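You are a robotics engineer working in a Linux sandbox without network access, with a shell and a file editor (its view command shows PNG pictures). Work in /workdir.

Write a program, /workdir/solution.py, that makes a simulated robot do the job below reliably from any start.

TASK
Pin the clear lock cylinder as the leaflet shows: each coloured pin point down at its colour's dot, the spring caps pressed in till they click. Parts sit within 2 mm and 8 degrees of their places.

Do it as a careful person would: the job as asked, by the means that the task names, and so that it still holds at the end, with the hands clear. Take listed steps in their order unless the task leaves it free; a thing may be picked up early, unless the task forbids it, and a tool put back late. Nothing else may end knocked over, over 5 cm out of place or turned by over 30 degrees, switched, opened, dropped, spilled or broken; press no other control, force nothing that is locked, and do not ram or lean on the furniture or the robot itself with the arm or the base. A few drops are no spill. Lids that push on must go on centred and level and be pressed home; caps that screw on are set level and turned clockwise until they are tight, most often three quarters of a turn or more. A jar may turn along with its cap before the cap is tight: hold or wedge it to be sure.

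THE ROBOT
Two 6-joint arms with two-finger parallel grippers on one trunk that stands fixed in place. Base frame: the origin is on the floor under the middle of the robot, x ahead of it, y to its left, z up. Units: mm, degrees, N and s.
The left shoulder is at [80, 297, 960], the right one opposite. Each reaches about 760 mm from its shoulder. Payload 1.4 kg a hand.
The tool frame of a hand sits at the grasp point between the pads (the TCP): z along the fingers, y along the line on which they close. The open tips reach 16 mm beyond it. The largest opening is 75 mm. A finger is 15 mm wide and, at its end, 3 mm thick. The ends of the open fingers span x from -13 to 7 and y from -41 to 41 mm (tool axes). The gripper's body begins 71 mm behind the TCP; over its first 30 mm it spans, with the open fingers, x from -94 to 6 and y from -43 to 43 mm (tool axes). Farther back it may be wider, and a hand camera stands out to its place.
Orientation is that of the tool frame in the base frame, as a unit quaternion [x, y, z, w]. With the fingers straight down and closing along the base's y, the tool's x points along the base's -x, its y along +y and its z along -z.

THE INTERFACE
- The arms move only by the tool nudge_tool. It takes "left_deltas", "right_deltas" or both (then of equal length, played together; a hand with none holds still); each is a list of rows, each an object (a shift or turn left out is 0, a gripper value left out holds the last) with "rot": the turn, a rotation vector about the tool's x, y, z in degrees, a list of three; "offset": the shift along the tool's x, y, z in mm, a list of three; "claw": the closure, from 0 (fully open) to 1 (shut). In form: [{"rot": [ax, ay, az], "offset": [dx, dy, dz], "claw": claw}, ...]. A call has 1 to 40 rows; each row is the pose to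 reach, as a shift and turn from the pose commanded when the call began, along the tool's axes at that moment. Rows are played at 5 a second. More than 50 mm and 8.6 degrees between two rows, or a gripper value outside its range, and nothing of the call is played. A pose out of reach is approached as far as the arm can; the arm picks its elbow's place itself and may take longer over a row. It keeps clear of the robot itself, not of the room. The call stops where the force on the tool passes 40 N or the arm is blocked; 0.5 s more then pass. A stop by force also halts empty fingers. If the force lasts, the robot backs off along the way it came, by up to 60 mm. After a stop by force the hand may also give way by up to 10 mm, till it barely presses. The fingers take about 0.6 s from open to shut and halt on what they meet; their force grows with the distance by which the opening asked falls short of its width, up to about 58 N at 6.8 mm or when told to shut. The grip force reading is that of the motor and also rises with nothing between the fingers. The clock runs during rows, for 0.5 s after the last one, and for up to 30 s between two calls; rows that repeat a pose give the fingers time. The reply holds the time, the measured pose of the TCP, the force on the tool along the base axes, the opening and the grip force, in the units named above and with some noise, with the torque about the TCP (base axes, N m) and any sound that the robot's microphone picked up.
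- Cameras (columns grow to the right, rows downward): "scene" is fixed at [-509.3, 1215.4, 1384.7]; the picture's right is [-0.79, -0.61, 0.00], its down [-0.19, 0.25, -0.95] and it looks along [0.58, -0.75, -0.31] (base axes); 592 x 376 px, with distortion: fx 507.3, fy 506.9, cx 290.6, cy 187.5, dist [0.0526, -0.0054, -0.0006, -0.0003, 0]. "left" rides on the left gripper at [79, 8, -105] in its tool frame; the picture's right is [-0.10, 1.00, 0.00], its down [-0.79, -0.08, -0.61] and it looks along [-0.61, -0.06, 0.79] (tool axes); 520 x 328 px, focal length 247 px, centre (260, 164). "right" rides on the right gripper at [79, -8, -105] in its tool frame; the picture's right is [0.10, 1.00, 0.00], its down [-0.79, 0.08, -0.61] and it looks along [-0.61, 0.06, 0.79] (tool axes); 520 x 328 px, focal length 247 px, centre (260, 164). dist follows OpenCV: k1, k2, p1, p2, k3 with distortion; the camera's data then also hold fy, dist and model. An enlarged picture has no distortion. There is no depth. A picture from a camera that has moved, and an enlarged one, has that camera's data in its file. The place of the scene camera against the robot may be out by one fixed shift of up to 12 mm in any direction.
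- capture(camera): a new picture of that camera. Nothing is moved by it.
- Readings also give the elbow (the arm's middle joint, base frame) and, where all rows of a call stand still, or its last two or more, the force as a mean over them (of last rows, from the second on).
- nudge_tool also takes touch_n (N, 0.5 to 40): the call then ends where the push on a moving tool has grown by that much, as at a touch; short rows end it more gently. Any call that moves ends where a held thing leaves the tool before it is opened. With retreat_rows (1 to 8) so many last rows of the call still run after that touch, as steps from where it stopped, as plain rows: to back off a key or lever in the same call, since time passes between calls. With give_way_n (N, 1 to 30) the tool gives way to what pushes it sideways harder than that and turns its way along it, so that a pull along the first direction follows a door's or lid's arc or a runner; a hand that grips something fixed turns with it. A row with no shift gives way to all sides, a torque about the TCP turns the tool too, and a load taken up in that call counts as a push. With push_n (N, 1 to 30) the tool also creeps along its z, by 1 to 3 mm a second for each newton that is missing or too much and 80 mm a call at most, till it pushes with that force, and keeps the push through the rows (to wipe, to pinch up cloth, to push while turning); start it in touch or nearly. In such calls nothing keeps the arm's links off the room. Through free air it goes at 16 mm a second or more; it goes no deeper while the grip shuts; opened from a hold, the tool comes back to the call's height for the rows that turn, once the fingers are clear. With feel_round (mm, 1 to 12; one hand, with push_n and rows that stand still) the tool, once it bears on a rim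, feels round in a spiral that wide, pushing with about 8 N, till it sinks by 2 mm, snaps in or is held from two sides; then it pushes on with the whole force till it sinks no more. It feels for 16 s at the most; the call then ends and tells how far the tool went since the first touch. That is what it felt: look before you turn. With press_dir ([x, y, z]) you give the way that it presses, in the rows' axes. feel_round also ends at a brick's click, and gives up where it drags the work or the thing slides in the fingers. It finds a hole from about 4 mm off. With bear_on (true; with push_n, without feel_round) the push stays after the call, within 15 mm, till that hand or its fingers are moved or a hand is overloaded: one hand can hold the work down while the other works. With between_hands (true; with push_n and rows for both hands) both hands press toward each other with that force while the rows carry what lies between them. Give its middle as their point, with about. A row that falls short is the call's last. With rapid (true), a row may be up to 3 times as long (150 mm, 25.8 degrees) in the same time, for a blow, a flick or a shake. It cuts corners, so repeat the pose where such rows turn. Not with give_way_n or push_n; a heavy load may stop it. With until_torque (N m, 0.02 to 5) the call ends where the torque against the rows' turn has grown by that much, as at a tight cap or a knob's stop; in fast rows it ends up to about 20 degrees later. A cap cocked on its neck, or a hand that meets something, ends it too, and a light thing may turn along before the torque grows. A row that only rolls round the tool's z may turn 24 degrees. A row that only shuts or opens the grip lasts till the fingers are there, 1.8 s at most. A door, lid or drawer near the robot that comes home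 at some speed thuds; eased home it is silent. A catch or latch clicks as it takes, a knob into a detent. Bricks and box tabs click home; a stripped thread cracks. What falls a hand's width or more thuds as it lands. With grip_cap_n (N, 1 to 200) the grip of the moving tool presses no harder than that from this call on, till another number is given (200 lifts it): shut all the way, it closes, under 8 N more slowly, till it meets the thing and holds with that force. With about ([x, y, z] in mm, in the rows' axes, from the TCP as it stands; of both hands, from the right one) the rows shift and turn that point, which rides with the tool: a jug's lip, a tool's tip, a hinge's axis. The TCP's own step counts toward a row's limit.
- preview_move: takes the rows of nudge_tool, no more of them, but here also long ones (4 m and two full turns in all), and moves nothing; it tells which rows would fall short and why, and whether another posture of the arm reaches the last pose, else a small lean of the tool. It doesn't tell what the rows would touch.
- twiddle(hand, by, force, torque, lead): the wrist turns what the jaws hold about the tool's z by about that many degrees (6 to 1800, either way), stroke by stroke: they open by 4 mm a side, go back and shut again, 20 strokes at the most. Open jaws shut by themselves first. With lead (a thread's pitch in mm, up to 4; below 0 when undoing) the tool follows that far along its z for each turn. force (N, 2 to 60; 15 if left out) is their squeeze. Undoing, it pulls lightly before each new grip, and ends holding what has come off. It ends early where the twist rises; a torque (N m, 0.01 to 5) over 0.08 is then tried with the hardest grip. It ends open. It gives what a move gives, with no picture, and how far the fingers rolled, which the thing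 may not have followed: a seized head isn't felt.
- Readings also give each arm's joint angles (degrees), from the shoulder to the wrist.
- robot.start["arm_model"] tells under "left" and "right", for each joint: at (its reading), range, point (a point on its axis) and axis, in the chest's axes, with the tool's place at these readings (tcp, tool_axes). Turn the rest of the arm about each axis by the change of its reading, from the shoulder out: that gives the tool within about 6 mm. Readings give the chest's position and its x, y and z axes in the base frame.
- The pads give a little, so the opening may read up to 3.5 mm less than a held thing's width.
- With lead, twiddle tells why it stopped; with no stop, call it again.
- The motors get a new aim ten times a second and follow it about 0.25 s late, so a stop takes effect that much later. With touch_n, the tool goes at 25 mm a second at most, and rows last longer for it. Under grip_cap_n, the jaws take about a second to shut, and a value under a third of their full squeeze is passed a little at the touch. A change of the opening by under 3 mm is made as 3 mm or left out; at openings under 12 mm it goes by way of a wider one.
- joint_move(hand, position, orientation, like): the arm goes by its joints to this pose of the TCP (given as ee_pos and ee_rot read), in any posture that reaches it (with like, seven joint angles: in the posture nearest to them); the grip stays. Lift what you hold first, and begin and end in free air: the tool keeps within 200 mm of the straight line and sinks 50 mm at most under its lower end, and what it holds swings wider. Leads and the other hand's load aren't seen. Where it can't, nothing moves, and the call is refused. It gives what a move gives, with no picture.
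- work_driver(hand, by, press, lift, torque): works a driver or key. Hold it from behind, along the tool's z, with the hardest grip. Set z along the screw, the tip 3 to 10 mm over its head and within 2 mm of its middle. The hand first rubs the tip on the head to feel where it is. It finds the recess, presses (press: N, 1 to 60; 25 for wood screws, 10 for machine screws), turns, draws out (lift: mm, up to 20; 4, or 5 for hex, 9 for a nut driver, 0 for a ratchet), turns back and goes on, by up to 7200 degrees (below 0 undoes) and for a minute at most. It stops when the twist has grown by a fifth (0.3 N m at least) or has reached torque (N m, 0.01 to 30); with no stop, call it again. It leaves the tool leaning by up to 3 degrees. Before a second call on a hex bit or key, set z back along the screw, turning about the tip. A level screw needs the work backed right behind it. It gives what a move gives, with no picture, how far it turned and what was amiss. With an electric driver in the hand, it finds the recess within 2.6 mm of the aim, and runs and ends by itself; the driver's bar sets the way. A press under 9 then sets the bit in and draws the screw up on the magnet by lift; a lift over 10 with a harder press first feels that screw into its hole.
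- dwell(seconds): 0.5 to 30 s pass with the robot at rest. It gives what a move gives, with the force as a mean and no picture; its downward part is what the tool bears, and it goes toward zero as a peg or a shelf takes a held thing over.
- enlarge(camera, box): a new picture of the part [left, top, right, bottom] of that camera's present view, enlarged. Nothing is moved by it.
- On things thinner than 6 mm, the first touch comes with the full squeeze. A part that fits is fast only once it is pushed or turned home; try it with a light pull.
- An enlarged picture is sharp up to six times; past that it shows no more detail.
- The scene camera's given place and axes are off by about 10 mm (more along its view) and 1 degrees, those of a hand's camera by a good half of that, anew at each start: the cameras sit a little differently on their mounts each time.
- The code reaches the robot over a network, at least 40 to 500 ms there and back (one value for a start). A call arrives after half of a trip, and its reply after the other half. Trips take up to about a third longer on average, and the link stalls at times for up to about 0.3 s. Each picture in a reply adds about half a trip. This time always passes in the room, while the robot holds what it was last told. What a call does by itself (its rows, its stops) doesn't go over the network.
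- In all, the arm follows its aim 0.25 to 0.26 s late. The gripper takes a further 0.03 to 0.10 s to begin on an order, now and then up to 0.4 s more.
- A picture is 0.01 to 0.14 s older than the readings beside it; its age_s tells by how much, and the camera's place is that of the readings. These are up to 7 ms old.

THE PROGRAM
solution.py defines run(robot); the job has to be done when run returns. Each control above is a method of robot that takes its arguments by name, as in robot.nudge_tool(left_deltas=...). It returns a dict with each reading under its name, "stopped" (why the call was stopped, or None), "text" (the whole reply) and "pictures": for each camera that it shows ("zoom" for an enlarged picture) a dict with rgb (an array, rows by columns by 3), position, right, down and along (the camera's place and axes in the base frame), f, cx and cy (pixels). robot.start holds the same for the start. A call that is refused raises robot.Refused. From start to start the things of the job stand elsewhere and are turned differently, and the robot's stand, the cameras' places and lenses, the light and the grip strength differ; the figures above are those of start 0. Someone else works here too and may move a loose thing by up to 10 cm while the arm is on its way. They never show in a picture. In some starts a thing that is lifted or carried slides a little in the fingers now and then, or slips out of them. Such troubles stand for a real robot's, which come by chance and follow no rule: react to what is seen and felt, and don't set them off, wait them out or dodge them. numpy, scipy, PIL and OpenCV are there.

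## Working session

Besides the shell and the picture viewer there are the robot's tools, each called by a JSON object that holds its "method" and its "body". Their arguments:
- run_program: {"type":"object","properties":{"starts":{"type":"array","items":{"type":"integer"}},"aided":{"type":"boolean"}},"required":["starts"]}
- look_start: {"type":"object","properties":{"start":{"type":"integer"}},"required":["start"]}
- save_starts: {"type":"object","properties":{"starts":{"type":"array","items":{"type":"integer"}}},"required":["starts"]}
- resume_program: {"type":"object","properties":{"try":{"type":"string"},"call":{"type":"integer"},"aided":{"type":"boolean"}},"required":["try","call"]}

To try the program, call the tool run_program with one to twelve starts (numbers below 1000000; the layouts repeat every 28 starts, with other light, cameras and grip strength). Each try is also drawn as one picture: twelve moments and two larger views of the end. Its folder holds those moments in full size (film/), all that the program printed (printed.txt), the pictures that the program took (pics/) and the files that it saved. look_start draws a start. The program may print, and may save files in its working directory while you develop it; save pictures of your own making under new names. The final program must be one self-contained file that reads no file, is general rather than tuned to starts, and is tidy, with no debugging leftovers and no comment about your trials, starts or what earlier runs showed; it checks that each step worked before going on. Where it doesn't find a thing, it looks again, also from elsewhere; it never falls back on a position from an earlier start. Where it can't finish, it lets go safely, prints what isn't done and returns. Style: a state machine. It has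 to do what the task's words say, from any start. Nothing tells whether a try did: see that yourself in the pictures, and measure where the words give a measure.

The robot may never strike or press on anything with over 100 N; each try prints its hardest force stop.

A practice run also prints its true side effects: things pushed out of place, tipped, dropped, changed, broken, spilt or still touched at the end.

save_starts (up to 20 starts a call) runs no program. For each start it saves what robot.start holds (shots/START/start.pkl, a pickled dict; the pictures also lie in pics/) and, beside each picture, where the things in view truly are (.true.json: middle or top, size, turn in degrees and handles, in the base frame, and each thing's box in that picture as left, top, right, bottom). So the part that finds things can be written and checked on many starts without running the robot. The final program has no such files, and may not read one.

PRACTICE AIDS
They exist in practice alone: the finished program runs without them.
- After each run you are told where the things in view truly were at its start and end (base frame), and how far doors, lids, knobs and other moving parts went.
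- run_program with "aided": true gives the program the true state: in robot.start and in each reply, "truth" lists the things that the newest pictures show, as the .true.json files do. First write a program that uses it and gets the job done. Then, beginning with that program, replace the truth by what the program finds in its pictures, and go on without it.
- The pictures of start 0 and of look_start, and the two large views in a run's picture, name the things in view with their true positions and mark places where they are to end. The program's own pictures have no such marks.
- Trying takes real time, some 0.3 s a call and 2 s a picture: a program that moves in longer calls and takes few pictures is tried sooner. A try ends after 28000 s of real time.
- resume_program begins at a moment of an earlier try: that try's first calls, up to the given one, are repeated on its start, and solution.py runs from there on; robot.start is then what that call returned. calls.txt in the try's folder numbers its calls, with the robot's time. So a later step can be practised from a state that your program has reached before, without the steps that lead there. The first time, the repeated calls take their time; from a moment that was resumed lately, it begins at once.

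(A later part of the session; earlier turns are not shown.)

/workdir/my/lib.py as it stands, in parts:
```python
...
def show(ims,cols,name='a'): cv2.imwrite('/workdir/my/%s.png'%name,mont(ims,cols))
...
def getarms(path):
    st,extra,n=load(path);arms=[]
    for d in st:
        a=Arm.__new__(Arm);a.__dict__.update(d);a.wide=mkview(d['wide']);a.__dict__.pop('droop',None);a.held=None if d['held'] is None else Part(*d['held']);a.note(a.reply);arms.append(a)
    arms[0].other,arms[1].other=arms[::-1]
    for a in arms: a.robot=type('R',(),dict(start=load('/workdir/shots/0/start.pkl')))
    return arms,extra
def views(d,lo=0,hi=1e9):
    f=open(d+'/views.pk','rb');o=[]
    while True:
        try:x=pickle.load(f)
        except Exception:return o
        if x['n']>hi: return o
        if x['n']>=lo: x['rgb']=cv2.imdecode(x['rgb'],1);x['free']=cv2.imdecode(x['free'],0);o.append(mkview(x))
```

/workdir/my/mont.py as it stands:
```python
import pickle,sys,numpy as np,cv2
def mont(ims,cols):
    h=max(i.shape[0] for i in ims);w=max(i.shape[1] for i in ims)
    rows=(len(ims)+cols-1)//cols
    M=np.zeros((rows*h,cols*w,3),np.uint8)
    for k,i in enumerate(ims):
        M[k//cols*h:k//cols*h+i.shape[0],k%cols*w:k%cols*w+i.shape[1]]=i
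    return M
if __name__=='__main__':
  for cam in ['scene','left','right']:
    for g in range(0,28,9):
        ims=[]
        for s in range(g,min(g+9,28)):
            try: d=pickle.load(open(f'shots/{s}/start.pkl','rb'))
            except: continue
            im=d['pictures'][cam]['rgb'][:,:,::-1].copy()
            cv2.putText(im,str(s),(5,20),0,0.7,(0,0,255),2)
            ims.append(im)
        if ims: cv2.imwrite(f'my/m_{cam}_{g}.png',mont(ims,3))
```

{"method": "run_program", "body": {"starts": [12,13,14,15,16,17,18,19,20,21,22,23], "aided": true}}

```text
start 12: the program ran to its end; ended at 152 s after 105 calls; force stops 0; side effects: none; picture: runs/026_start12/film.png
truly, at the start (base frame, mm): cylinder core middle [425.0, -316.0, 773.0], turned 89.0 degrees; giant key middle [532.0, -181.0, 780.0], turned -90.0 degrees; green key pin middle [293.0, 167.0, 763.0], turned -12.0 degrees; driver pin middle [437.0, 311.0, 761.0], turned 60.0 degrees; purple key pin middle [390.0, 185.0, 768.0], turned -90.0 degrees; driver pin middle [507.0, 248.0, 761.0], turned 123.0 degrees; orange key pin middle [403.0, 363.0, 754.0], turned -76.0 degrees; driver pin middle [494.0, 170.0, 761.0], turned -42.0 degrees; red key pin middle [333.0, 371.0, 750.0], turned -26.0 degrees; driver pin middle [557.0, 272.0, 761.0], turned -125.0 degrees; yellow key pin middle [361.0, 233.0, 762.0], turned -165.0 degrees; driver pin middle [581.0, 202.0, 761.0], turned 20.0 degrees; blue key pin middle [413.0, 256.0, 766.0], turned -113.0 degrees; driver pin middle [533.0, 185.0, 761.0], turned -90.0 degrees; spring cap middle [360.0, 152.0, 758.0], turned 24.0 degrees; spring cap middle [328.0, 76.0, 771.0], turned -90.0 degrees
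truly, at the end (base frame, mm): cylinder core middle [425.0, -316.0, 773.0], turned 89.0 degrees; giant key middle [532.0, -181.0, 780.0], turned -90.0 degrees; green key pin middle [293.0, 167.0, 763.0], turned -12.0 degrees; driver pin middle [437.0, 311.0, 761.0], turned 60.0 degrees; purple key pin middle [390.0, 185.0, 768.0], turned -90.0 degrees; driver pin middle [507.0, 248.0, 761.0], turned 123.0 degrees; orange key pin middle [403.0, 363.0, 754.0], turned -76.0 degrees; driver pin middle [494.0, 170.0, 761.0], turned -42.0 degrees; red key pin middle [333.0, 371.0, 750.0], turned -26.0 degrees; driver pin middle [557.0, 272.0, 761.0], turned -125.0 degrees; yellow key pin middle [361.0, 233.0, 762.0], turned -165.0 degrees; driver pin middle [581.0, 202.0, 761.0], turned 20.0 degrees; blue key pin middle [413.0, 256.0, 766.0], turned -113.0 degrees; driver pin middle [533.0, 185.0, 761.0], turned -90.0 degrees; spring cap middle [360.0, 152.0, 758.0], turned 24.0 degrees; spring cap middle [328.0, 76.0, 771.0], turned -90.0 degrees

start 13: the program ran to its end; ended at 155 s after 103 calls; force stops 0; side effects: none; picture: runs/026_start13/film.png
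truly, at the start (base frame, mm): cylinder core middle [395.0, -304.0, 780.0], turned -90.0 degrees; giant key middle [582.0, -281.0, 780.0], turned -90.0 degrees; green key pin middle [382.0, 85.0, 763.0], turned -90.0 degrees; driver pin middle [489.0, 179.0, 761.0], turned -143.0 degrees; purple key pin middle [438.0, 55.0, 768.0], turned 83.0 degrees; driver pin middle [525.0, 140.0, 761.0], turned -90.0 degrees; orange key pin middle [474.0, 226.0, 765.0], turned 48.0 degrees; driver pin middle [498.0, 102.0, 761.0], turned -30.0 degrees; red key pin middle [382.0, 214.0, 760.0], turned -99.0 degrees; driver pin middle [609.0, 238.0, 761.0], turned -63.0 degrees; yellow key pin middle [382.0, 140.0, 762.0], turned -90.0 degrees; driver pin middle [583.0, 140.0, 761.0], turned -90.0 degrees; blue key pin middle [440.0, 140.0, 766.0], turned -90.0 degrees; driver pin middle [601.0, 81.0, 761.0], turned 71.0 degrees; spring cap middle [312.0, 81.0, 747.0], turned 108.0 degrees; spring cap middle [378.0, -24.0, 771.0], turned -90.0 degrees
truly, at the end (base frame, mm): cylinder core middle [395.0, -304.0, 780.0], turned -90.0 degrees; giant key middle [582.0, -281.0, 780.0], turned -90.0 degrees; green key pin middle [382.0, 85.0, 763.0], turned -90.0 degrees; driver pin middle [489.0, 179.0, 761.0], turned -143.0 degrees; purple key pin middle [438.0, 55.0, 768.0], turned 83.0 degrees; driver pin middle [525.0, 140.0, 761.0], turned -90.0 degrees; orange key pin middle [474.0, 226.0, 765.0], turned 48.0 degrees; driver pin middle [498.0, 102.0, 761.0], turned -30.0 degrees; red key pin middle [382.0, 214.0, 760.0], turned -99.0 degrees; driver pin middle [609.0, 238.0, 761.0], turned -63.0 degrees; yellow key pin middle [382.0, 140.0, 762.0], turned -90.0 degrees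; driver pin middle [583.0, 140.0, 761.0], turned -90.0 degrees; blue key pin middle [440.0, 140.0, 766.0], turned -90.0 degrees; driver pin middle [601.0, 81.0, 761.0], turned 71.0 degrees; spring cap middle [312.0, 81.0, 747.0], turned 108.0 degrees; spring cap middle [378.0, -24.0, 771.0], turned -90.0 degrees

start 14: the program ran to its end; ended at 169 s after 105 calls; force stops 0; side effects: none; picture: runs/026_start14/film.png
truly, at the start (base frame, mm): cylinder core middle [481.0, -268.0, 775.0], turned -91.0 degrees; giant key middle [532.0, -181.0, 780.0], turned -90.0 degrees; green key pin middle [332.0, 185.0, 763.0], turned -90.0 degrees; driver pin middle [425.0, 346.0, 750.0], turned -12.0 degrees; purple key pin middle [390.0, 185.0, 768.0], turned -90.0 degrees; driver pin middle [430.0, 249.0, 761.0], turned -156.0 degrees; orange key pin middle [376.0, 339.0, 765.0], turned 163.0 degrees; driver pin middle [418.0, 200.0, 761.0], turned 145.0 degrees; red key pin middle [341.0, 363.0, 750.0], turned 73.0 degrees; driver pin middle [554.0, 330.0, 761.0], turned 127.0 degrees; yellow key pin middle [342.0, 217.0, 762.0], turned 10.0 degrees; driver pin middle [533.0, 240.0, 761.0], turned -90.0 degrees; blue key pin middle [390.0, 240.0, 766.0], turned -90.0 degrees; driver pin middle [577.0, 195.0, 761.0], turned -44.0 degrees; spring cap middle [328.0, 118.0, 771.0], turned -90.0 degrees; spring cap middle [328.0, 76.0, 771.0], turned -90.0 degrees
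truly, at the end (base frame, mm): cylinder core middle [481.0, -268.0, 775.0], turned -91.0 degrees; giant key middle [532.0, -181.0, 780.0], turned -90.0 degrees; green key pin middle [332.0, 185.0, 763.0], turned -90.0 degrees; driver pin middle [425.0, 346.0, 750.0], turned -12.0 degrees; purple key pin middle [390.0, 185.0, 768.0], turned -90.0 degrees; driver pin middle [430.0, 249.0, 761.0], turned -156.0 degrees; orange key pin middle [376.0, 339.0, 765.0], turned 163.0 degrees; driver pin middle [418.0, 200.0, 761.0], turned 145.0 degrees; red key pin middle [341.0, 363.0, 750.0], turned 73.0 degrees; driver pin middle [554.0, 330.0, 761.0], turned 127.0 degrees; yellow key pin middle [342.0, 217.0, 762.0], turned 10.0 degrees; driver pin middle [533.0, 240.0, 761.0], turned -90.0 degrees; blue key pin middle [390.0, 240.0, 766.0], turned -90.0 degrees; driver pin middle [577.0, 195.0, 761.0], turned -44.0 degrees; spring cap middle [328.0, 118.0, 771.0], turned -90.0 degrees; spring cap middle [328.0, 76.0, 771.0], turned -90.0 degrees

start 15: the program ran to its end; ended at 155 s after 106 calls; force stops 0; side effects: none; picture: runs/026_start15/film.png
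truly, at the start (base frame, mm): cylinder core middle [495.0, -304.0, 780.0], turned -90.0 degrees; giant key middle [682.0, -281.0, 780.0], turned -90.0 degrees; green key pin middle [507.0, 99.0, 763.0], turned 44.0 degrees; driver pin middle [573.0, 197.0, 761.0], turned 145.0 degrees; purple key pin middle [540.0, 85.0, 768.0], turned -90.0 degrees; driver pin middle [597.0, 156.0, 761.0], turned -179.0 degrees; orange key pin middle [555.0, 251.0, 754.0], turned -170.0 degrees; driver pin middle [610.0, 53.0, 761.0], turned 172.0 degrees; red key pin middle [506.0, 256.0, 750.0], turned 53.0 degrees; driver pin middle [729.0, 177.0, 761.0], turned -150.0 degrees; yellow key pin middle [433.0, 143.0, 751.0], turned 30.0 degrees; driver pin middle [683.0, 140.0, 761.0], turned -90.0 degrees; blue key pin middle [521.0, 148.0, 766.0], turned -17.0 degrees; driver pin middle [664.0, 47.0, 761.0], turned -15.0 degrees; spring cap middle [436.0, 23.0, 754.0], turned 172.0 degrees; spring cap middle [478.0, -24.0, 771.0], turned -90.0 degrees
truly, at the end (base frame, mm): cylinder core middle [495.0, -304.0, 780.0], turned -90.0 degrees; giant key middle [682.0, -281.0, 780.0], turned -90.0 degrees; green key pin middle [507.0, 99.0, 763.0], turned 44.0 degrees; driver pin middle [573.0, 197.0, 761.0], turned 145.0 degrees; purple key pin middle [540.0, 85.0, 768.0], turned -90.0 degrees; driver pin middle [597.0, 156.0, 761.0], turned -179.0 degrees; orange key pin middle [555.0, 251.0, 754.0], turned -170.0 degrees; driver pin middle [610.0, 53.0, 761.0], turned 172.0 degrees; red key pin middle [506.0, 256.0, 750.0], turned 53.0 degrees; driver pin middle [729.0, 177.0, 761.0], turned -150.0 degrees; yellow key pin middle [433.0, 143.0, 751.0], turned 30.0 degrees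; driver pin middle [683.0, 140.0, 761.0], turned -90.0 degrees; blue key pin middle [521.0, 148.0, 766.0], turned -17.0 degrees; driver pin middle [664.0, 47.0, 761.0], turned -15.0 degrees; spring cap middle [436.0, 23.0, 754.0], turned 172.0 degrees; spring cap middle [478.0, -24.0, 771.0], turned -90.0 degrees

start 16: the program ran to its end; ended at 136 s after 102 calls; force stops 0; side effects: none; picture: runs/026_start16/film.png
truly, at the start (base frame, mm): cylinder core middle [452.0, -327.0, 777.0], turned -170.0 degrees; giant key middle [582.0, -231.0, 780.0], turned -90.0 degrees; green key pin middle [380.0, 100.0, 763.0], turned -111.0 degrees; driver pin middle [498.0, 305.0, 746.0], turned -180.0 degrees; purple key pin middle [460.0, 123.0, 768.0], turned 69.0 degrees; driver pin middle [495.0, 196.0, 761.0], turned -37.0 degrees; orange key pin middle [450.0, 272.0, 765.0], turned -92.0 degrees; driver pin middle [551.0, 134.0, 761.0], turned -97.0 degrees; red key pin middle [424.0, 310.0, 750.0], turned 140.0 degrees; driver pin middle [618.0, 308.0, 746.0], turned -180.0 degrees; yellow key pin middle [342.0, 208.0, 762.0], turned -163.0 degrees; driver pin middle [626.0, 155.0, 761.0], turned -66.0 degrees; blue key pin middle [463.0, 209.0, 766.0], turned 174.0 degrees; driver pin middle [622.0, 123.0, 761.0], turned -125.0 degrees; spring cap middle [354.0, 58.0, 758.0], turned 29.0 degrees; spring cap middle [378.0, 26.0, 771.0], turned -90.0 degrees
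truly, at the end (base frame, mm): cylinder core middle [452.0, -327.0, 777.0], turned -170.0 degrees; green key pin middle [380.0, 100.0, 763.0], turned -111.0 degrees; driver pin middle [498.0, 305.0, 746.0], turned -180.0 degrees; purple key pin middle [460.0, 123.0, 768.0], turned 69.0 degrees; driver pin middle [495.0, 196.0, 761.0], turned -37.0 degrees; orange key pin middle [450.0, 272.0, 765.0], turned -92.0 degrees; driver pin middle [551.0, 134.0, 761.0], turned -97.0 degrees; red key pin middle [424.0, 310.0, 750.0], turned 140.0 degrees; driver pin middle [618.0, 308.0, 746.0], turned -180.0 degrees; yellow key pin middle [342.0, 208.0, 762.0], turned -163.0 degrees; driver pin middle [626.0, 155.0, 761.0], turned -66.0 degrees; blue key pin middle [463.0, 209.0, 766.0], turned 174.0 degrees; driver pin middle [622.0, 123.0, 761.0], turned -125.0 degrees; spring cap middle [354.0, 58.0, 758.0], turned 29.0 degrees; spring cap middle [378.0, 26.0, 771.0], turned -90.0 degrees; spring cap middle [311.0, -17.0, 747.0], turned -10.0 degrees

start 17: the program ran to its end; ended at 162 s after 106 calls; force stops 0; side effects: none; picture: runs/026_start17/film.png
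truly, at the start (base frame, mm): cylinder core middle [488.0, -244.0, 777.0], turned 58.0 degrees; giant key middle [582.0, -181.0, 780.0], turned -90.0 degrees; green key pin middle [392.0, 148.0, 763.0], turned 75.0 degrees; driver pin middle [521.0, 370.0, 750.0], turned -91.0 degrees; purple key pin middle [440.0, 185.0, 768.0], turned -90.0 degrees; driver pin middle [492.0, 230.0, 761.0], turned 167.0 degrees; orange key pin middle [459.0, 362.0, 754.0], turned -45.0 degrees; driver pin middle [488.0, 163.0, 761.0], turned -102.0 degrees; red key pin middle [389.0, 352.0, 750.0], turned 46.0 degrees; driver pin middle [562.0, 267.0, 761.0], turned 153.0 degrees; yellow key pin middle [348.0, 202.0, 762.0], turned -55.0 degrees; driver pin middle [625.0, 232.0, 761.0], turned -117.0 degrees; blue key pin middle [440.0, 240.0, 766.0], turned -90.0 degrees; driver pin middle [564.0, 152.0, 761.0], turned 44.0 degrees; spring cap middle [378.0, 118.0, 771.0], turned -90.0 degrees; spring cap middle [378.0, 76.0, 771.0], turned -90.0 degrees
truly, at the end (base frame, mm): cylinder core middle [488.0, -244.0, 777.0], turned 58.0 degrees; giant key middle [582.0, -181.0, 780.0], turned -90.0 degrees; green key pin middle [392.0, 148.0, 763.0], turned 75.0 degrees; driver pin middle [521.0, 370.0, 750.0], turned -91.0 degrees; purple key pin middle [440.0, 185.0, 768.0], turned -90.0 degrees; driver pin middle [492.0, 230.0, 761.0], turned 167.0 degrees; orange key pin middle [459.0, 362.0, 754.0], turned -45.0 degrees; driver pin middle [488.0, 163.0, 761.0], turned -102.0 degrees; red key pin middle [389.0, 352.0, 750.0], turned 46.0 degrees; driver pin middle [562.0, 267.0, 761.0], turned 153.0 degrees; yellow key pin middle [348.0, 202.0, 762.0], turned -55.0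 degrees; driver pin middle [625.0, 232.0, 761.0], turned -117.0 degrees; blue key pin middle [440.0, 240.0, 766.0], turned -90.0 degrees; driver pin middle [564.0, 152.0, 761.0], turned 44.0 degrees; spring cap middle [378.0, 118.0, 771.0], turned -90.0 degrees; spring cap middle [378.0, 76.0, 771.0], turned -90.0 degrees

start 18: the program ran to its end; ended at 150 s after 102 calls; force stops 0; side effects: none; picture: runs/026_start18/film.png
truly, at the start (base frame, mm): cylinder core middle [316.0, -309.0, 777.0], turned 16.0 degrees; giant key middle [532.0, -281.0, 780.0], turned -90.0 degrees; green key pin middle [332.0, 85.0, 763.0], turned -90.0 degrees; driver pin middle [491.0, 263.0, 750.0], turned 150.0 degrees; purple key pin middle [390.0, 85.0, 768.0], turned -90.0 degrees; driver pin middle [447.0, 100.0, 761.0], turned -126.0 degrees; orange key pin middle [430.0, 215.0, 765.0], turned 83.0 degrees; driver pin middle [453.0, 43.0, 761.0], turned -19.0 degrees; red key pin middle [343.0, 271.0, 750.0], turned -64.0 degrees; driver pin middle [562.0, 194.0, 761.0], turned 54.0 degrees; yellow key pin middle [367.0, 136.0, 762.0], turned 13.0 degrees; driver pin middle [533.0, 140.0, 761.0], turned -90.0 degrees; blue key pin middle [414.0, 154.0, 766.0], turned 128.0 degrees; driver pin middle [533.0, 85.0, 761.0], turned -90.0 degrees; spring cap middle [328.0, 18.0, 771.0], turned -90.0 degrees; spring cap middle [328.0, -24.0, 771.0], turned -90.0 degrees
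truly, at the end (base frame, mm): cylinder core middle [316.0, -309.0, 777.0], turned 16.0 degrees; giant key middle [532.0, -281.0, 780.0], turned -90.0 degrees; green key pin middle [332.0, 85.0, 763.0], turned -90.0 degrees; driver pin middle [491.0, 263.0, 750.0], turned 150.0 degrees; purple key pin middle [390.0, 85.0, 768.0], turned -90.0 degrees; driver pin middle [447.0, 100.0, 761.0], turned -126.0 degrees; orange key pin middle [430.0, 215.0, 765.0], turned 83.0 degrees; driver pin middle [453.0, 43.0, 761.0], turned -19.0 degrees; red key pin middle [343.0, 271.0, 750.0], turned -64.0 degrees; driver pin middle [562.0, 194.0, 761.0], turned 54.0 degrees; yellow key pin middle [367.0, 136.0, 762.0], turned 13.0 degrees; driver pin middle [533.0, 140.0, 761.0], turned -90.0 degrees; blue key pin middle [414.0, 154.0, 766.0], turned 128.0 degrees; driver pin middle [533.0, 85.0, 761.0], turned -90.0 degrees; spring cap middle [328.0, 18.0, 771.0], turned -90.0 degrees; spring cap middle [328.0, -24.0, 771.0], turned -90.0 degrees

start 19: the program ran to its end; ended at 169 s after 106 calls; force stops 0; side effects: none; picture: runs/026_start19/film.png
truly, at the start (base frame, mm): cylinder core middle [495.0, -304.0, 780.0], turned -90.0 degrees; giant key middle [682.0, -281.0, 780.0], turned -90.0 degrees; green key pin middle [482.0, 85.0, 763.0], turned -90.0 degrees; driver pin middle [588.0, 254.0, 750.0], turned -74.0 degrees; purple key pin middle [568.0, 59.0, 768.0], turned 64.0 degrees; driver pin middle [643.0, 125.0, 761.0], turned -94.0 degrees; orange key pin middle [540.0, 195.0, 765.0], turned -90.0 degrees; driver pin middle [584.0, 103.0, 761.0], turned 28.0 degrees; red key pin middle [515.0, 272.0, 750.0], turned -64.0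 degrees; driver pin middle [726.0, 161.0, 761.0], turned -150.0 degrees; yellow key pin middle [428.0, 119.0, 746.0], turned -89.0 degrees; driver pin middle [683.0, 140.0, 761.0], turned -90.0 degrees; blue key pin middle [540.0, 140.0, 766.0], turned -90.0 degrees; driver pin middle [722.0, 51.0, 761.0], turned 0.0 degrees; spring cap middle [478.0, 18.0, 771.0], turned -90.0 degrees; spring cap middle [478.0, -24.0, 771.0], turned -90.0 degrees
truly, at the end (base frame, mm): cylinder core middle [495.0, -304.0, 780.0], turned -90.0 degrees; giant key middle [682.0, -281.0, 780.0], turned -90.0 degrees; green key pin middle [482.0, 85.0, 763.0], turned -90.0 degrees; driver pin middle [588.0, 254.0, 750.0], turned -74.0 degrees; purple key pin middle [568.0, 59.0, 768.0], turned 64.0 degrees; driver pin middle [643.0, 125.0, 761.0], turned -94.0 degrees; orange key pin middle [540.0, 195.0, 765.0], turned -90.0 degrees; driver pin middle [584.0, 103.0, 761.0], turned 28.0 degrees; red key pin middle [515.0, 272.0, 750.0], turned -64.0 degrees; driver pin middle [726.0, 161.0, 761.0], turned -150.0 degrees; yellow key pin middle [428.0, 119.0, 746.0], turned -89.0 degrees; driver pin middle [683.0, 140.0, 761.0], turned -90.0 degrees; blue key pin middle [540.0, 140.0, 766.0], turned -90.0 degrees; driver pin middle [722.0, 51.0, 761.0], turned 0.0 degrees; spring cap middle [478.0, 18.0, 771.0], turned -90.0 degrees; spring cap middle [478.0, -24.0, 771.0], turned -90.0 degrees

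start 20: the program ran to its end; ended at 188 s after 108 calls; force stops 0; side effects: none; picture: runs/026_start20/film.png
truly, at the start (base frame, mm): cylinder core middle [495.0, -304.0, 780.0], turned -90.0 degrees; giant key middle [682.0, -281.0, 780.0], turned -90.0 degrees; green key pin middle [442.0, 73.0, 763.0], turned 161.0 degrees; driver pin middle [578.0, 166.0, 761.0], turned -173.0 degrees; purple key pin middle [540.0, 85.0, 768.0], turned -90.0 degrees; driver pin middle [591.0, 135.0, 757.0], turned -92.0 degrees; orange key pin middle [538.0, 287.0, 754.0], turned 27.0 degrees; driver pin middle [593.0, 100.0, 761.0], turned 133.0 degrees; red key pin middle [476.0, 271.0, 750.0], turned 102.0 degrees; driver pin middle [632.0, 161.0, 761.0], turned 92.0 degrees; yellow key pin middle [444.0, 135.0, 762.0], turned -165.0 degrees; driver pin middle [683.0, 140.0, 761.0], turned -90.0 degrees; blue key pin middle [540.0, 140.0, 766.0], turned -90.0 degrees; driver pin middle [673.0, 112.0, 761.0], turned -103.0 degrees; spring cap middle [431.0, 3.0, 747.0], turned 160.0 degrees; spring cap middle [478.0, -24.0, 771.0], turned -90.0 degrees
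truly, at the end (base frame, mm): cylinder core middle [495.0, -304.0, 780.0], turned -90.0 degrees; giant key middle [682.0, -281.0, 780.0], turned -90.0 degrees; green key pin middle [442.0, 73.0, 763.0], turned 161.0 degrees; driver pin middle [578.0, 166.0, 761.0], turned -173.0 degrees; purple key pin middle [540.0, 85.0, 768.0], turned -90.0 degrees; driver pin middle [591.0, 135.0, 757.0], turned -92.0 degrees; orange key pin middle [538.0, 287.0, 754.0], turned 27.0 degrees; driver pin middle [593.0, 100.0, 761.0], turned 133.0 degrees; red key pin middle [476.0, 271.0, 750.0], turned 102.0 degrees; driver pin middle [632.0, 161.0, 761.0], turned 92.0 degrees; yellow key pin middle [444.0, 135.0, 762.0], turned -165.0 degrees; driver pin middle [683.0, 140.0, 761.0], turned -90.0 degrees; blue key pin middle [540.0, 140.0, 766.0], turned -90.0 degrees; driver pin middle [673.0, 112.0, 761.0], turned -103.0 degrees; spring cap middle [431.0, 3.0, 747.0], turned 160.0 degrees; spring cap middle [478.0, -24.0, 771.0], turned -90.0 degrees

start 21: the program ran to its end; ended at 177 s after 105 calls; force stops 0; side effects: none; picture: runs/026_start21/film.png
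truly, at the start (base frame, mm): cylinder core middle [395.0, -204.0, 780.0], turned -90.0 degrees; giant key middle [582.0, -181.0, 780.0], turned -90.0 degrees; green key pin middle [382.0, 185.0, 763.0], turned -90.0 degrees; driver pin middle [553.0, 333.0, 761.0], turned 35.0 degrees; purple key pin middle [440.0, 185.0, 768.0], turned -90.0 degrees; driver pin middle [525.0, 240.0, 761.0], turned -90.0 degrees; orange key pin middle [483.0, 261.0, 765.0], turned 169.0 degrees; driver pin middle [521.0, 145.0, 761.0], turned 97.0 degrees; red key pin middle [378.0, 371.0, 750.0], turned -178.0 degrees; driver pin middle [590.0, 272.0, 761.0], turned -139.0 degrees; yellow key pin middle [388.0, 218.0, 762.0], turned -5.0 degrees; driver pin middle [621.0, 242.0, 761.0], turned -115.0 degrees; blue key pin middle [433.0, 221.0, 766.0], turned -137.0 degrees; driver pin middle [622.0, 201.0, 761.0], turned -10.0 degrees; spring cap middle [378.0, 118.0, 771.0], turned -90.0 degrees; spring cap middle [297.0, 56.0, 747.0], turned -142.0 degrees
truly, at the end (base frame, mm): cylinder core middle [395.0, -204.0, 780.0], turned -90.0 degrees; giant key middle [582.0, -181.0, 780.0], turned -90.0 degrees; green key pin middle [382.0, 185.0, 763.0], turned -90.0 degrees; driver pin middle [553.0, 333.0, 761.0], turned 35.0 degrees; purple key pin middle [440.0, 185.0, 768.0], turned -90.0 degrees; driver pin middle [525.0, 240.0, 761.0], turned -90.0 degrees; orange key pin middle [483.0, 261.0, 765.0], turned 169.0 degrees; driver pin middle [521.0, 145.0, 761.0], turned 97.0 degrees; red key pin middle [378.0, 371.0, 750.0], turned -178.0 degrees; driver pin middle [590.0, 272.0, 761.0], turned -139.0 degrees; yellow key pin middle [388.0, 218.0, 762.0], turned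 -5.0 degrees; driver pin middle [621.0, 242.0, 761.0], turned -115.0 degrees; blue key pin middle [433.0, 221.0, 766.0], turned -137.0 degrees; driver pin middle [622.0, 201.0, 761.0], turned -10.0 degrees; spring cap middle [378.0, 118.0, 771.0], turned -90.0 degrees; spring cap middle [297.0, 56.0, 747.0], turned -142.0 degrees

start 22: the program ran to its end; ended at 150 s after 103 calls; force stops 0; side effects: none; picture: runs/026_start22/film.png
truly, at the start (base frame, mm): cylinder core middle [489.0, -408.0, 777.0], turned -156.0 degrees; giant key middle [582.0, -331.0, 780.0], turned -90.0 degrees; green key pin middle [344.0, 24.0, 763.0], turned -87.0 degrees; driver pin middle [534.0, 171.0, 761.0], turned 170.0 degrees; purple key pin middle [440.0, 35.0, 768.0], turned -90.0 degrees; driver pin middle [498.0, 55.0, 761.0], turned 55.0 degrees; orange key pin middle [480.0, 206.0, 754.0], turned 34.0 degrees; driver pin middle [525.0, 35.0, 761.0], turned -90.0 degrees; red key pin middle [387.0, 239.0, 750.0], turned -127.0 degrees; driver pin middle [570.0, 219.0, 750.0], turned -92.0 degrees; yellow key pin middle [355.0, 127.0, 762.0], turned 112.0 degrees; driver pin middle [611.0, 50.0, 761.0], turned 165.0 degrees; blue key pin middle [469.0, 65.0, 766.0], turned 145.0 degrees; driver pin middle [583.0, 35.0, 761.0], turned -90.0 degrees; spring cap middle [420.0, -3.0, 758.0], turned 42.0 degrees; spring cap middle [378.0, -74.0, 771.0], turned -90.0 degrees
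truly, at the end (base frame, mm): cylinder core middle [489.0, -408.0, 777.0], turned -156.0 degrees; giant key middle [582.0, -331.0, 780.0], turned -90.0 degrees; green key pin middle [344.0, 24.0, 763.0], turned -87.0 degrees; driver pin middle [534.0, 171.0, 761.0], turned 170.0 degrees; purple key pin middle [440.0, 35.0, 768.0], turned -90.0 degrees; driver pin middle [498.0, 55.0, 761.0], turned 55.0 degrees; orange key pin middle [480.0, 206.0, 754.0], turned 34.0 degrees; driver pin middle [525.0, 35.0, 761.0], turned -90.0 degrees; red key pin middle [387.0, 239.0, 750.0], turned -127.0 degrees; driver pin middle [570.0, 219.0, 750.0], turned -92.0 degrees; yellow key pin middle [355.0, 127.0, 762.0], turned 112.0 degrees; driver pin middle [611.0, 50.0, 761.0], turned 165.0 degrees; blue key pin middle [469.0, 65.0, 766.0], turned 145.0 degrees; driver pin middle [583.0, 35.0, 761.0], turned -90.0 degrees; spring cap middle [420.0, -3.0, 758.0], turned 42.0 degrees; spring cap middle [378.0, -74.0, 771.0], turned -90.0 degrees

start 23: the program ran to its end; ended at 148 s after 106 calls; force stops 0; side effects: none; picture: runs/026_start23/film.png
truly, at the start (base frame, mm): cylinder core middle [495.0, -204.0, 780.0], turned -90.0 degrees; giant key middle [682.0, -181.0, 780.0], turned -90.0 degrees; green key pin middle [482.0, 185.0, 763.0], turned -90.0 degrees; driver pin middle [621.0, 356.0, 750.0], turned 50.0 degrees; purple key pin middle [521.0, 179.0, 768.0], turned -178.0 degrees; driver pin middle [588.0, 257.0, 761.0], turned 8.0 degrees; orange key pin middle [506.0, 382.0, 754.0], turned -68.0 degrees; red key pin middle [490.0, 315.0, 760.0], turned 154.0 degrees; driver pin middle [719.0, 349.0, 750.0], turned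 103.0 degrees; yellow key pin middle [432.0, 217.0, 751.0], turned -68.0 degrees; blue key pin middle [540.0, 240.0, 766.0], turned -90.0 degrees; spring cap middle [492.0, 142.0, 758.0], turned 18.0 degrees; spring cap middle [478.0, 76.0, 771.0], turned -90.0 degrees; spring cap middle [436.0, 17.0, 755.0], turned -165.0 degrees; spring cap middle [478.0, -8.0, 771.0], turned -90.0 degrees; spring cap middle [478.0, -50.0, 771.0], turned -90.0 degrees
truly, at the end (base frame, mm): cylinder core middle [495.0, -204.0, 780.0], turned -90.0 degrees; giant key middle [682.0, -181.0, 780.0], turned -90.0 degrees; green key pin middle [482.0, 185.0, 763.0], turned -90.0 degrees; driver pin middle [621.0, 356.0, 750.0], turned 50.0 degrees; purple key pin middle [521.0, 179.0, 768.0], turned -178.0 degrees; driver pin middle [588.0, 257.0, 761.0], turned 8.0 degrees; orange key pin middle [506.0, 382.0, 754.0], turned -68.0 degrees; driver pin middle [625.0, 185.0, 761.0], turned -90.0 degrees; red key pin middle [490.0, 315.0, 760.0], turned 154.0 degrees; driver pin middle [719.0, 349.0, 750.0], turned 103.0 degrees; yellow key pin middle [432.0, 217.0, 751.0], turned -68.0 degrees; driver pin middle [690.0, 258.0, 761.0], turned -49.0 degrees; blue key pin middle [540.0, 240.0, 766.0], turned -90.0 degrees; driver pin middle [683.0, 185.0, 761.0], turned -90.0 degrees; spring cap middle [492.0, 142.0, 758.0], turned 18.0 degrees; spring cap middle [478.0, 76.0, 771.0], turned -90.0 degrees
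```

{"method": "run_program", "body": {"starts": [24,25,26,27], "aided": true}}

```text
start 24: the program ran to its end; ended at 138 s after 102 calls; force stops 0; side effects: none; picture: runs/027_start24/film.png
truly, at the start (base frame, mm): cylinder core middle [515.0, -330.0, 777.0], turned 10.0 degrees; giant key middle [632.0, -231.0, 780.0], turned -90.0 degrees; green key pin middle [436.0, 117.0, 763.0], turned -54.0 degrees; driver pin middle [580.0, 266.0, 761.0], turned -22.0 degrees; purple key pin middle [488.0, 113.0, 768.0], turned -32.0 degrees; driver pin middle [575.0, 190.0, 761.0], turned -90.0 degrees; orange key pin middle [526.0, 318.0, 754.0], turned 168.0 degrees; driver pin middle [549.0, 133.0, 761.0], turned 74.0 degrees; red key pin middle [460.0, 301.0, 750.0], turned -87.0 degrees; driver pin middle [647.0, 302.0, 746.0], turned -5.0 degrees; yellow key pin middle [416.0, 170.0, 762.0], turned 73.0 degrees; driver pin middle [662.0, 193.0, 761.0], turned -85.0 degrees; blue key pin middle [516.0, 178.0, 766.0], turned 38.0 degrees; driver pin middle [599.0, 100.0, 761.0], turned 174.0 degrees; spring cap middle [428.0, 68.0, 771.0], turned -90.0 degrees; spring cap middle [378.0, 47.0, 753.0], turned 149.0 degrees
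truly, at the end (base frame, mm): giant key middle [632.0, -231.0, 780.0], turned -90.0 degrees; green key pin middle [436.0, 117.0, 763.0], turned -54.0 degrees; driver pin middle [580.0, 266.0, 761.0], turned -22.0 degrees; purple key pin middle [488.0, 113.0, 768.0], turned -32.0 degrees; driver pin middle [575.0, 190.0, 761.0], turned -90.0 degrees; orange key pin middle [526.0, 318.0, 754.0], turned 168.0 degrees; driver pin middle [549.0, 133.0, 761.0], turned 74.0 degrees; red key pin middle [460.0, 301.0, 750.0], turned -87.0 degrees; driver pin middle [647.0, 302.0, 746.0], turned -5.0 degrees; yellow key pin middle [416.0, 170.0, 762.0], turned 73.0 degrees; driver pin middle [662.0, 193.0, 761.0], turned -85.0 degrees; blue key pin middle [516.0, 178.0, 766.0], turned 38.0 degrees; driver pin middle [599.0, 100.0, 761.0], turned 174.0 degrees; spring cap middle [428.0, 68.0, 771.0], turned -90.0 degrees; spring cap middle [378.0, 47.0, 753.0], turned 149.0 degrees; spring cap middle [365.0, -29.0, 747.0], turned 172.0 degrees

start 25: the program ran to its end; ended at 167 s after 108 calls; force stops 0; side effects: none; picture: runs/027_start25/film.png
truly, at the start (base frame, mm): cylinder core middle [425.0, -285.0, 775.0], turned 150.0 degrees; giant key middle [632.0, -181.0, 780.0], turned -90.0 degrees; green key pin middle [436.0, 160.0, 763.0], turned 133.0 degrees; driver pin middle [557.0, 371.0, 750.0], turned 32.0 degrees; purple key pin middle [490.0, 185.0, 768.0], turned -90.0 degrees; driver pin middle [610.0, 211.0, 761.0], turned -145.0 degrees; orange key pin middle [534.0, 323.0, 765.0], turned 109.0 degrees; driver pin middle [578.0, 164.0, 761.0], turned -90.0 degrees; red key pin middle [458.0, 354.0, 750.0], turned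 83.0 degrees; driver pin middle [681.0, 317.0, 761.0], turned -105.0 degrees; yellow key pin middle [432.0, 240.0, 762.0], turned -90.0 degrees; driver pin middle [633.0, 240.0, 761.0], turned -90.0 degrees; blue key pin middle [514.0, 240.0, 766.0], turned -90.0 degrees; driver pin middle [656.0, 182.0, 761.0], turned -71.0 degrees; spring cap middle [428.0, 118.0, 771.0], turned -90.0 degrees; spring cap middle [403.0, 84.0, 758.0], turned 66.0 degrees
truly, at the end (base frame, mm): cylinder core middle [425.0, -285.0, 775.0], turned 150.0 degrees; giant key middle [632.0, -181.0, 780.0], turned -90.0 degrees; green key pin middle [436.0, 160.0, 763.0], turned 133.0 degrees; driver pin middle [557.0, 371.0, 750.0], turned 32.0 degrees; purple key pin middle [490.0, 185.0, 768.0], turned -90.0 degrees; driver pin middle [610.0, 211.0, 761.0], turned -145.0 degrees; orange key pin middle [534.0, 323.0, 765.0], turned 109.0 degrees; driver pin middle [578.0, 164.0, 761.0], turned -90.0 degrees; red key pin middle [458.0, 354.0, 750.0], turned 83.0 degrees; driver pin middle [681.0, 317.0, 761.0], turned -105.0 degrees; yellow key pin middle [432.0, 240.0, 762.0], turned -90.0 degrees; driver pin middle [633.0, 240.0, 761.0], turned -90.0 degrees; blue key pin middle [514.0, 240.0, 766.0], turned -90.0 degrees; driver pin middle [656.0, 182.0, 761.0], turned -71.0 degrees; spring cap middle [428.0, 118.0, 771.0], turned -90.0 degrees; spring cap middle [403.0, 84.0, 758.0], turned 66.0 degrees

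start 26: the program ran to its end; ended at 149 s after 104 calls; force stops 0; side effects: none; picture: runs/027_start26/film.png
truly, at the start (base frame, mm): cylinder core middle [567.0, -384.0, 777.0], turned -96.0 degrees; giant key middle [632.0, -331.0, 780.0], turned -90.0 degrees; green key pin middle [398.0, 1.0, 763.0], turned 130.0 degrees; driver pin middle [607.0, 177.0, 761.0], turned 70.0 degrees; purple key pin middle [530.0, 19.0, 768.0], turned 99.0 degrees; driver pin middle [575.0, 90.0, 761.0], turned -90.0 degrees; orange key pin middle [491.0, 218.0, 754.0], turned -37.0 degrees; red key pin middle [454.0, 184.0, 760.0], turned 152.0 degrees; driver pin middle [633.0, 145.0, 761.0], turned -90.0 degrees; yellow key pin middle [398.0, 116.0, 762.0], turned 29.0 degrees; driver pin middle [660.0, 73.0, 761.0], turned -151.0 degrees; blue key pin middle [493.0, 54.0, 766.0], turned -105.0 degrees; driver pin middle [633.0, 35.0, 761.0], turned -90.0 degrees; spring cap middle [404.0, -35.0, 758.0], turned 4.0 degrees; spring cap middle [360.0, -90.0, 747.0], turned -21.0 degrees; spring cap middle [428.0, -116.0, 771.0], turned -90.0 degrees
truly, at the end (base frame, mm): cylinder core middle [567.0, -384.0, 777.0], turned -96.0 degrees; giant key middle [632.0, -331.0, 780.0], turned -90.0 degrees; green key pin middle [398.0, 1.0, 763.0], turned 130.0 degrees; driver pin middle [607.0, 177.0, 761.0], turned 70.0 degrees; purple key pin middle [530.0, 19.0, 768.0], turned 99.0 degrees; driver pin middle [575.0, 90.0, 761.0], turned -90.0 degrees; orange key pin middle [491.0, 218.0, 754.0], turned -37.0 degrees; driver pin middle [575.0, 35.0, 761.0], turned -90.0 degrees; red key pin middle [454.0, 184.0, 760.0], turned 152.0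 degrees; driver pin middle [633.0, 145.0, 761.0], turned -90.0 degrees; yellow key pin middle [398.0, 116.0, 762.0], turned 29.0 degrees; driver pin middle [660.0, 73.0, 761.0], turned -151.0 degrees; blue key pin middle [493.0, 54.0, 766.0], turned -105.0 degrees; driver pin middle [633.0, 35.0, 761.0], turned -90.0 degrees; spring cap middle [404.0, -35.0, 758.0], turned 4.0 degrees; spring cap middle [360.0, -90.0, 747.0], turned -21.0 degrees

start 27: the program ran to its end; ended at 137 s after 104 calls; force stops 0; side effects: none; picture: runs/027_start27/film.png
truly, at the start (base frame, mm): cylinder core middle [473.0, -247.0, 775.0], turned -170.0 degrees; giant key middle [682.0, -231.0, 780.0], turned -90.0 degrees; green key pin middle [504.0, 136.0, 763.0], turned -126.0 degrees; driver pin middle [656.0, 344.0, 750.0], turned -86.0 degrees; purple key pin middle [546.0, 170.0, 762.0], turned 53.0 degrees; driver pin middle [651.0, 172.0, 761.0], turned -108.0 degrees; orange key pin middle [548.0, 272.0, 765.0], turned -130.0 degrees; driver pin middle [596.0, 135.0, 761.0], turned 50.0 degrees; driver pin middle [694.0, 289.0, 761.0], turned -162.0 degrees; yellow key pin middle [441.0, 221.0, 762.0], turned -133.0 degrees; driver pin middle [719.0, 190.0, 761.0], turned -65.0 degrees; blue key pin middle [560.0, 201.0, 766.0], turned -41.0 degrees; spring cap middle [451.0, 62.0, 758.0], turned 30.0 degrees; spring cap middle [478.0, 26.0, 771.0], turned -90.0 degrees; spring cap middle [478.0, -16.0, 771.0], turned -90.0 degrees; spring cap middle [478.0, -58.0, 771.0], turned -90.0 degrees
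truly, at the end (base frame, mm): cylinder core middle [473.0, -247.0, 775.0], turned -170.0 degrees; giant key middle [682.0, -231.0, 780.0], turned -90.0 degrees; green key pin middle [504.0, 136.0, 763.0], turned -126.0 degrees; driver pin middle [656.0, 344.0, 750.0], turned -86.0 degrees; purple key pin middle [546.0, 170.0, 762.0], turned 53.0 degrees; driver pin middle [651.0, 172.0, 761.0], turned -108.0 degrees; orange key pin middle [548.0, 272.0, 765.0], turned -130.0 degrees; driver pin middle [596.0, 135.0, 761.0], turned 50.0 degrees; red key pin middle [482.0, 245.0, 760.0], turned -90.0 degrees; driver pin middle [694.0, 289.0, 761.0], turned -162.0 degrees; yellow key pin middle [441.0, 221.0, 762.0], turned -133.0 degrees; driver pin middle [719.0, 190.0, 761.0], turned -65.0 degrees; blue key pin middle [560.0, 201.0, 766.0], turned -41.0 degrees; driver pin middle [677.0, 117.0, 761.0], turned -171.0 degrees; spring cap middle [451.0, 62.0, 758.0], turned 30.0 degrees; spring cap middle [478.0, 26.0, 771.0], turned -90.0 degrees
```

```bash
cd /workdir && mkdir -p sur && for k in $(seq 0 27); do d=$(ls -d runs/02[567]_start$k); ln -sfn ../$d sur/$k; echo -n "$k: fails $(grep -c FAIL $d/out.txt) $(grep -c Trace $d/out.txt) $(tail -1 $d/out.txt) | "; grep 'loc' $d/out.txt | tail -11 | awk '{printf "%s%s ", substr($3,1,1),$5}'; echo; done; du -sh runs; df -h /workdir | tail -1; cat > my/t.py <<'E'
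exec(open('/workdir/my/lib.py').read())
V=[v for v in views('/workdir/sur/2') if v.size[0]>1000]
show([v.rgb[::-1,::-1,::-1][::2,::2] for v in V],3)
a,T=getarms('/workdir/sur/2/ck_sur.pkl')
print(len(T));print(T[0]);print(T[-1])
E
python3 my/t.py
```

```text
0: fails 0 0 calls 105 real 140 cpu 5 | l0.77 l0.86 l0.83 l0.82 l0.95 r0.76 r0.72 r0.85 r0.83 r0.86 r0.87 
1: fails 0 0 calls 105 real 110 cpu 4 | l0.9 l0.91 l0.76 l0.88 l0.94 r0.8 r0.74 r0.84 r0.87 r0.87 r0.87 
2: fails 0 0 calls 105 real 123 cpu 4 | l0.85 l0.92 l0.94 l0.85 l0.97 l0.9 r0.69 r0.73 r0.83 r0.89 r0.91 
3: fails 0 0 calls 102 real 128 cpu 4 | l0.82 l0.93 l1.0 r0.69 r0.76 r0.75 r0.82 r0.87 r0.93 r0.91 r0.86 
4: fails 0 0 calls 103 real 111 cpu 4 | l0.89 l0.92 l0.96 r0.62 r0.8 r0.78 r0.86 r0.91 r0.85 r0.89 r0.91 
5: fails 0 0 calls 105 real 104 cpu 5 | l0.82 l0.93 l0.82 l0.81 l0.91 l1.0 r0.72 r0.71 r0.84 r0.9 r0.92 
6: fails 0 0 calls 102 real 119 cpu 5 | l0.8 l0.83 l0.81 l0.87 l0.88 r0.88 r0.73 r0.85 r0.85 r0.82 r0.88 
7: fails 0 0 calls 104 real 107 cpu 5 | l0.85 l0.9 l0.83 l0.89 l0.91 r0.99 r0.82 r0.83 r0.82 r0.73 r0.93 
8: fails 0 0 calls 105 real 108 cpu 5 | l0.82 l0.89 l0.82 l0.93 l0.95 r0.72 r0.8 r0.86 r0.75 r0.7 r0.88 
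9: fails 0 0 calls 106 real 121 cpu 5 | l0.88 l0.84 l0.86 l0.98 l0.96 r0.65 r0.77 r0.81 r0.77 r0.82 r0.85 
10: fails 0 0 calls 106 real 122 cpu 5 | l0.85 l0.89 l0.86 l0.83 l0.9 l0.92 r0.69 r0.74 r0.89 r0.85 r0.92 
11: fails 0 0 calls 104 real 105 cpu 4 | l0.98 l0.98 l0.97 r0.78 r0.78 r0.73 r0.85 r0.83 r0.91 r0.88 r0.96 
12: fails 0 0 calls 105 real 133 cpu 5 | l0.72 l0.88 l0.77 l0.86 l0.8 l0.87 r0.88 r0.8 r0.81 r0.92 r0.87 
13: fails 0 0 calls 103 real 132 cpu 5 | l0.89 l0.88 l0.93 r0.72 r0.73 r0.83 r0.81 r0.88 r0.88 r0.85 r0.89 
14: fails 0 0 calls 105 real 146 cpu 5 | l0.75 l0.83 l0.87 l0.78 l0.9 l0.93 r0.74 r0.76 r0.78 r0.86 r0.79 
15: fails 0 0 calls 106 real 136 cpu 4 | l0.9 l0.95 l0.94 l0.95 r0.76 r0.67 r0.66 r0.85 r0.93 r0.74 r0.91 
16: fails 0 0 calls 102 real 124 cpu 5 | l0.93 l0.85 l0.79 l0.99 l0.98 r0.62 r0.79 r0.87 r0.89 r0.93 r0.91 
17: fails 0 0 calls 106 real 135 cpu 5 | l0.93 l0.92 l0.81 l0.89 l0.96 r0.69 r0.84 r0.81 r0.8 r0.89 r0.85 
18: fails 0 0 calls 102 real 135 cpu 5 | l0.79 l0.82 l0.92 l0.86 l0.79 l0.88 r0.88 r0.73 r0.82 r0.73 r0.87 
19: fails 0 0 calls 106 real 151 cpu 5 | l0.92 l0.82 l0.91 l0.95 r0.74 r0.7 r0.76 r0.87 r0.81 r0.88 r0.9 
20: fails 0 0 calls 108 real 143 cpu 5 | l0.92 l0.83 l0.91 l0.97 r0.78 r0.73 r0.77 r0.89 r0.82 r0.91 r0.92 
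21: fails 0 0 calls 105 real 144 cpu 5 | l0.87 l0.88 l0.77 l0.93 l0.94 r0.71 r0.73 r0.8 r0.82 r0.86 r0.8 
22: fails 0 0 calls 103 real 128 cpu 5 | l0.92 l0.88 l0.94 r0.86 r0.74 r0.72 r0.8 r0.7 r0.89 r0.86 r0.88 
23: fails 0 0 calls 106 real 132 cpu 5 | l0.82 l0.92 l0.76 l0.86 l0.96 r0.73 r0.82 r0.89 r0.79 r0.9 r0.82 
24: fails 0 0 calls 102 real 99 cpu 4 | l0.95 l0.92 l0.89 r0.69 r0.76 r0.85 r0.89 r0.85 r0.91 r0.9 r0.97 
25: fails 0 0 calls 108 real 111 cpu 4 | l0.77 l0.77 l0.86 l0.91 l0.89 l0.92 r0.83 r0.81 r0.87 r0.8 r0.88 
26: fails 0 0 calls 104 real 103 cpu 4 | l0.9 l0.9 l0.96 r0.79 r0.79 r0.8 r0.84 r0.79 r0.83 r0.86 r0.93 
27: fails 0 0 calls 104 real 96 cpu 4 | l0.79 l0.78 l0.74 l0.94 l0.93 r0.86 r0.62 r0.81 r0.77 r0.88 r0.85 
2.1G	runs
/dev/vda        252G  3.6G   78G   5% /
17
{'name': 'cylinder core', 'centre': [423.0, -226.0, 775.0], 'size': [146.0, 56.0, 56.0], 'yaw': 178.0, 'tilt': 0, 'foot_top_z': [747.0, 803.0], 'n': 105}
{'name': 'spring cap', 'centre': [428.0, 84.0, 771.0], 'size': [16.0, 16.0, 37.0], 'yaw': -90.0, 'tilt': 0, 'foot_top_z': [752.0, 789.0], 'n': 13}
```

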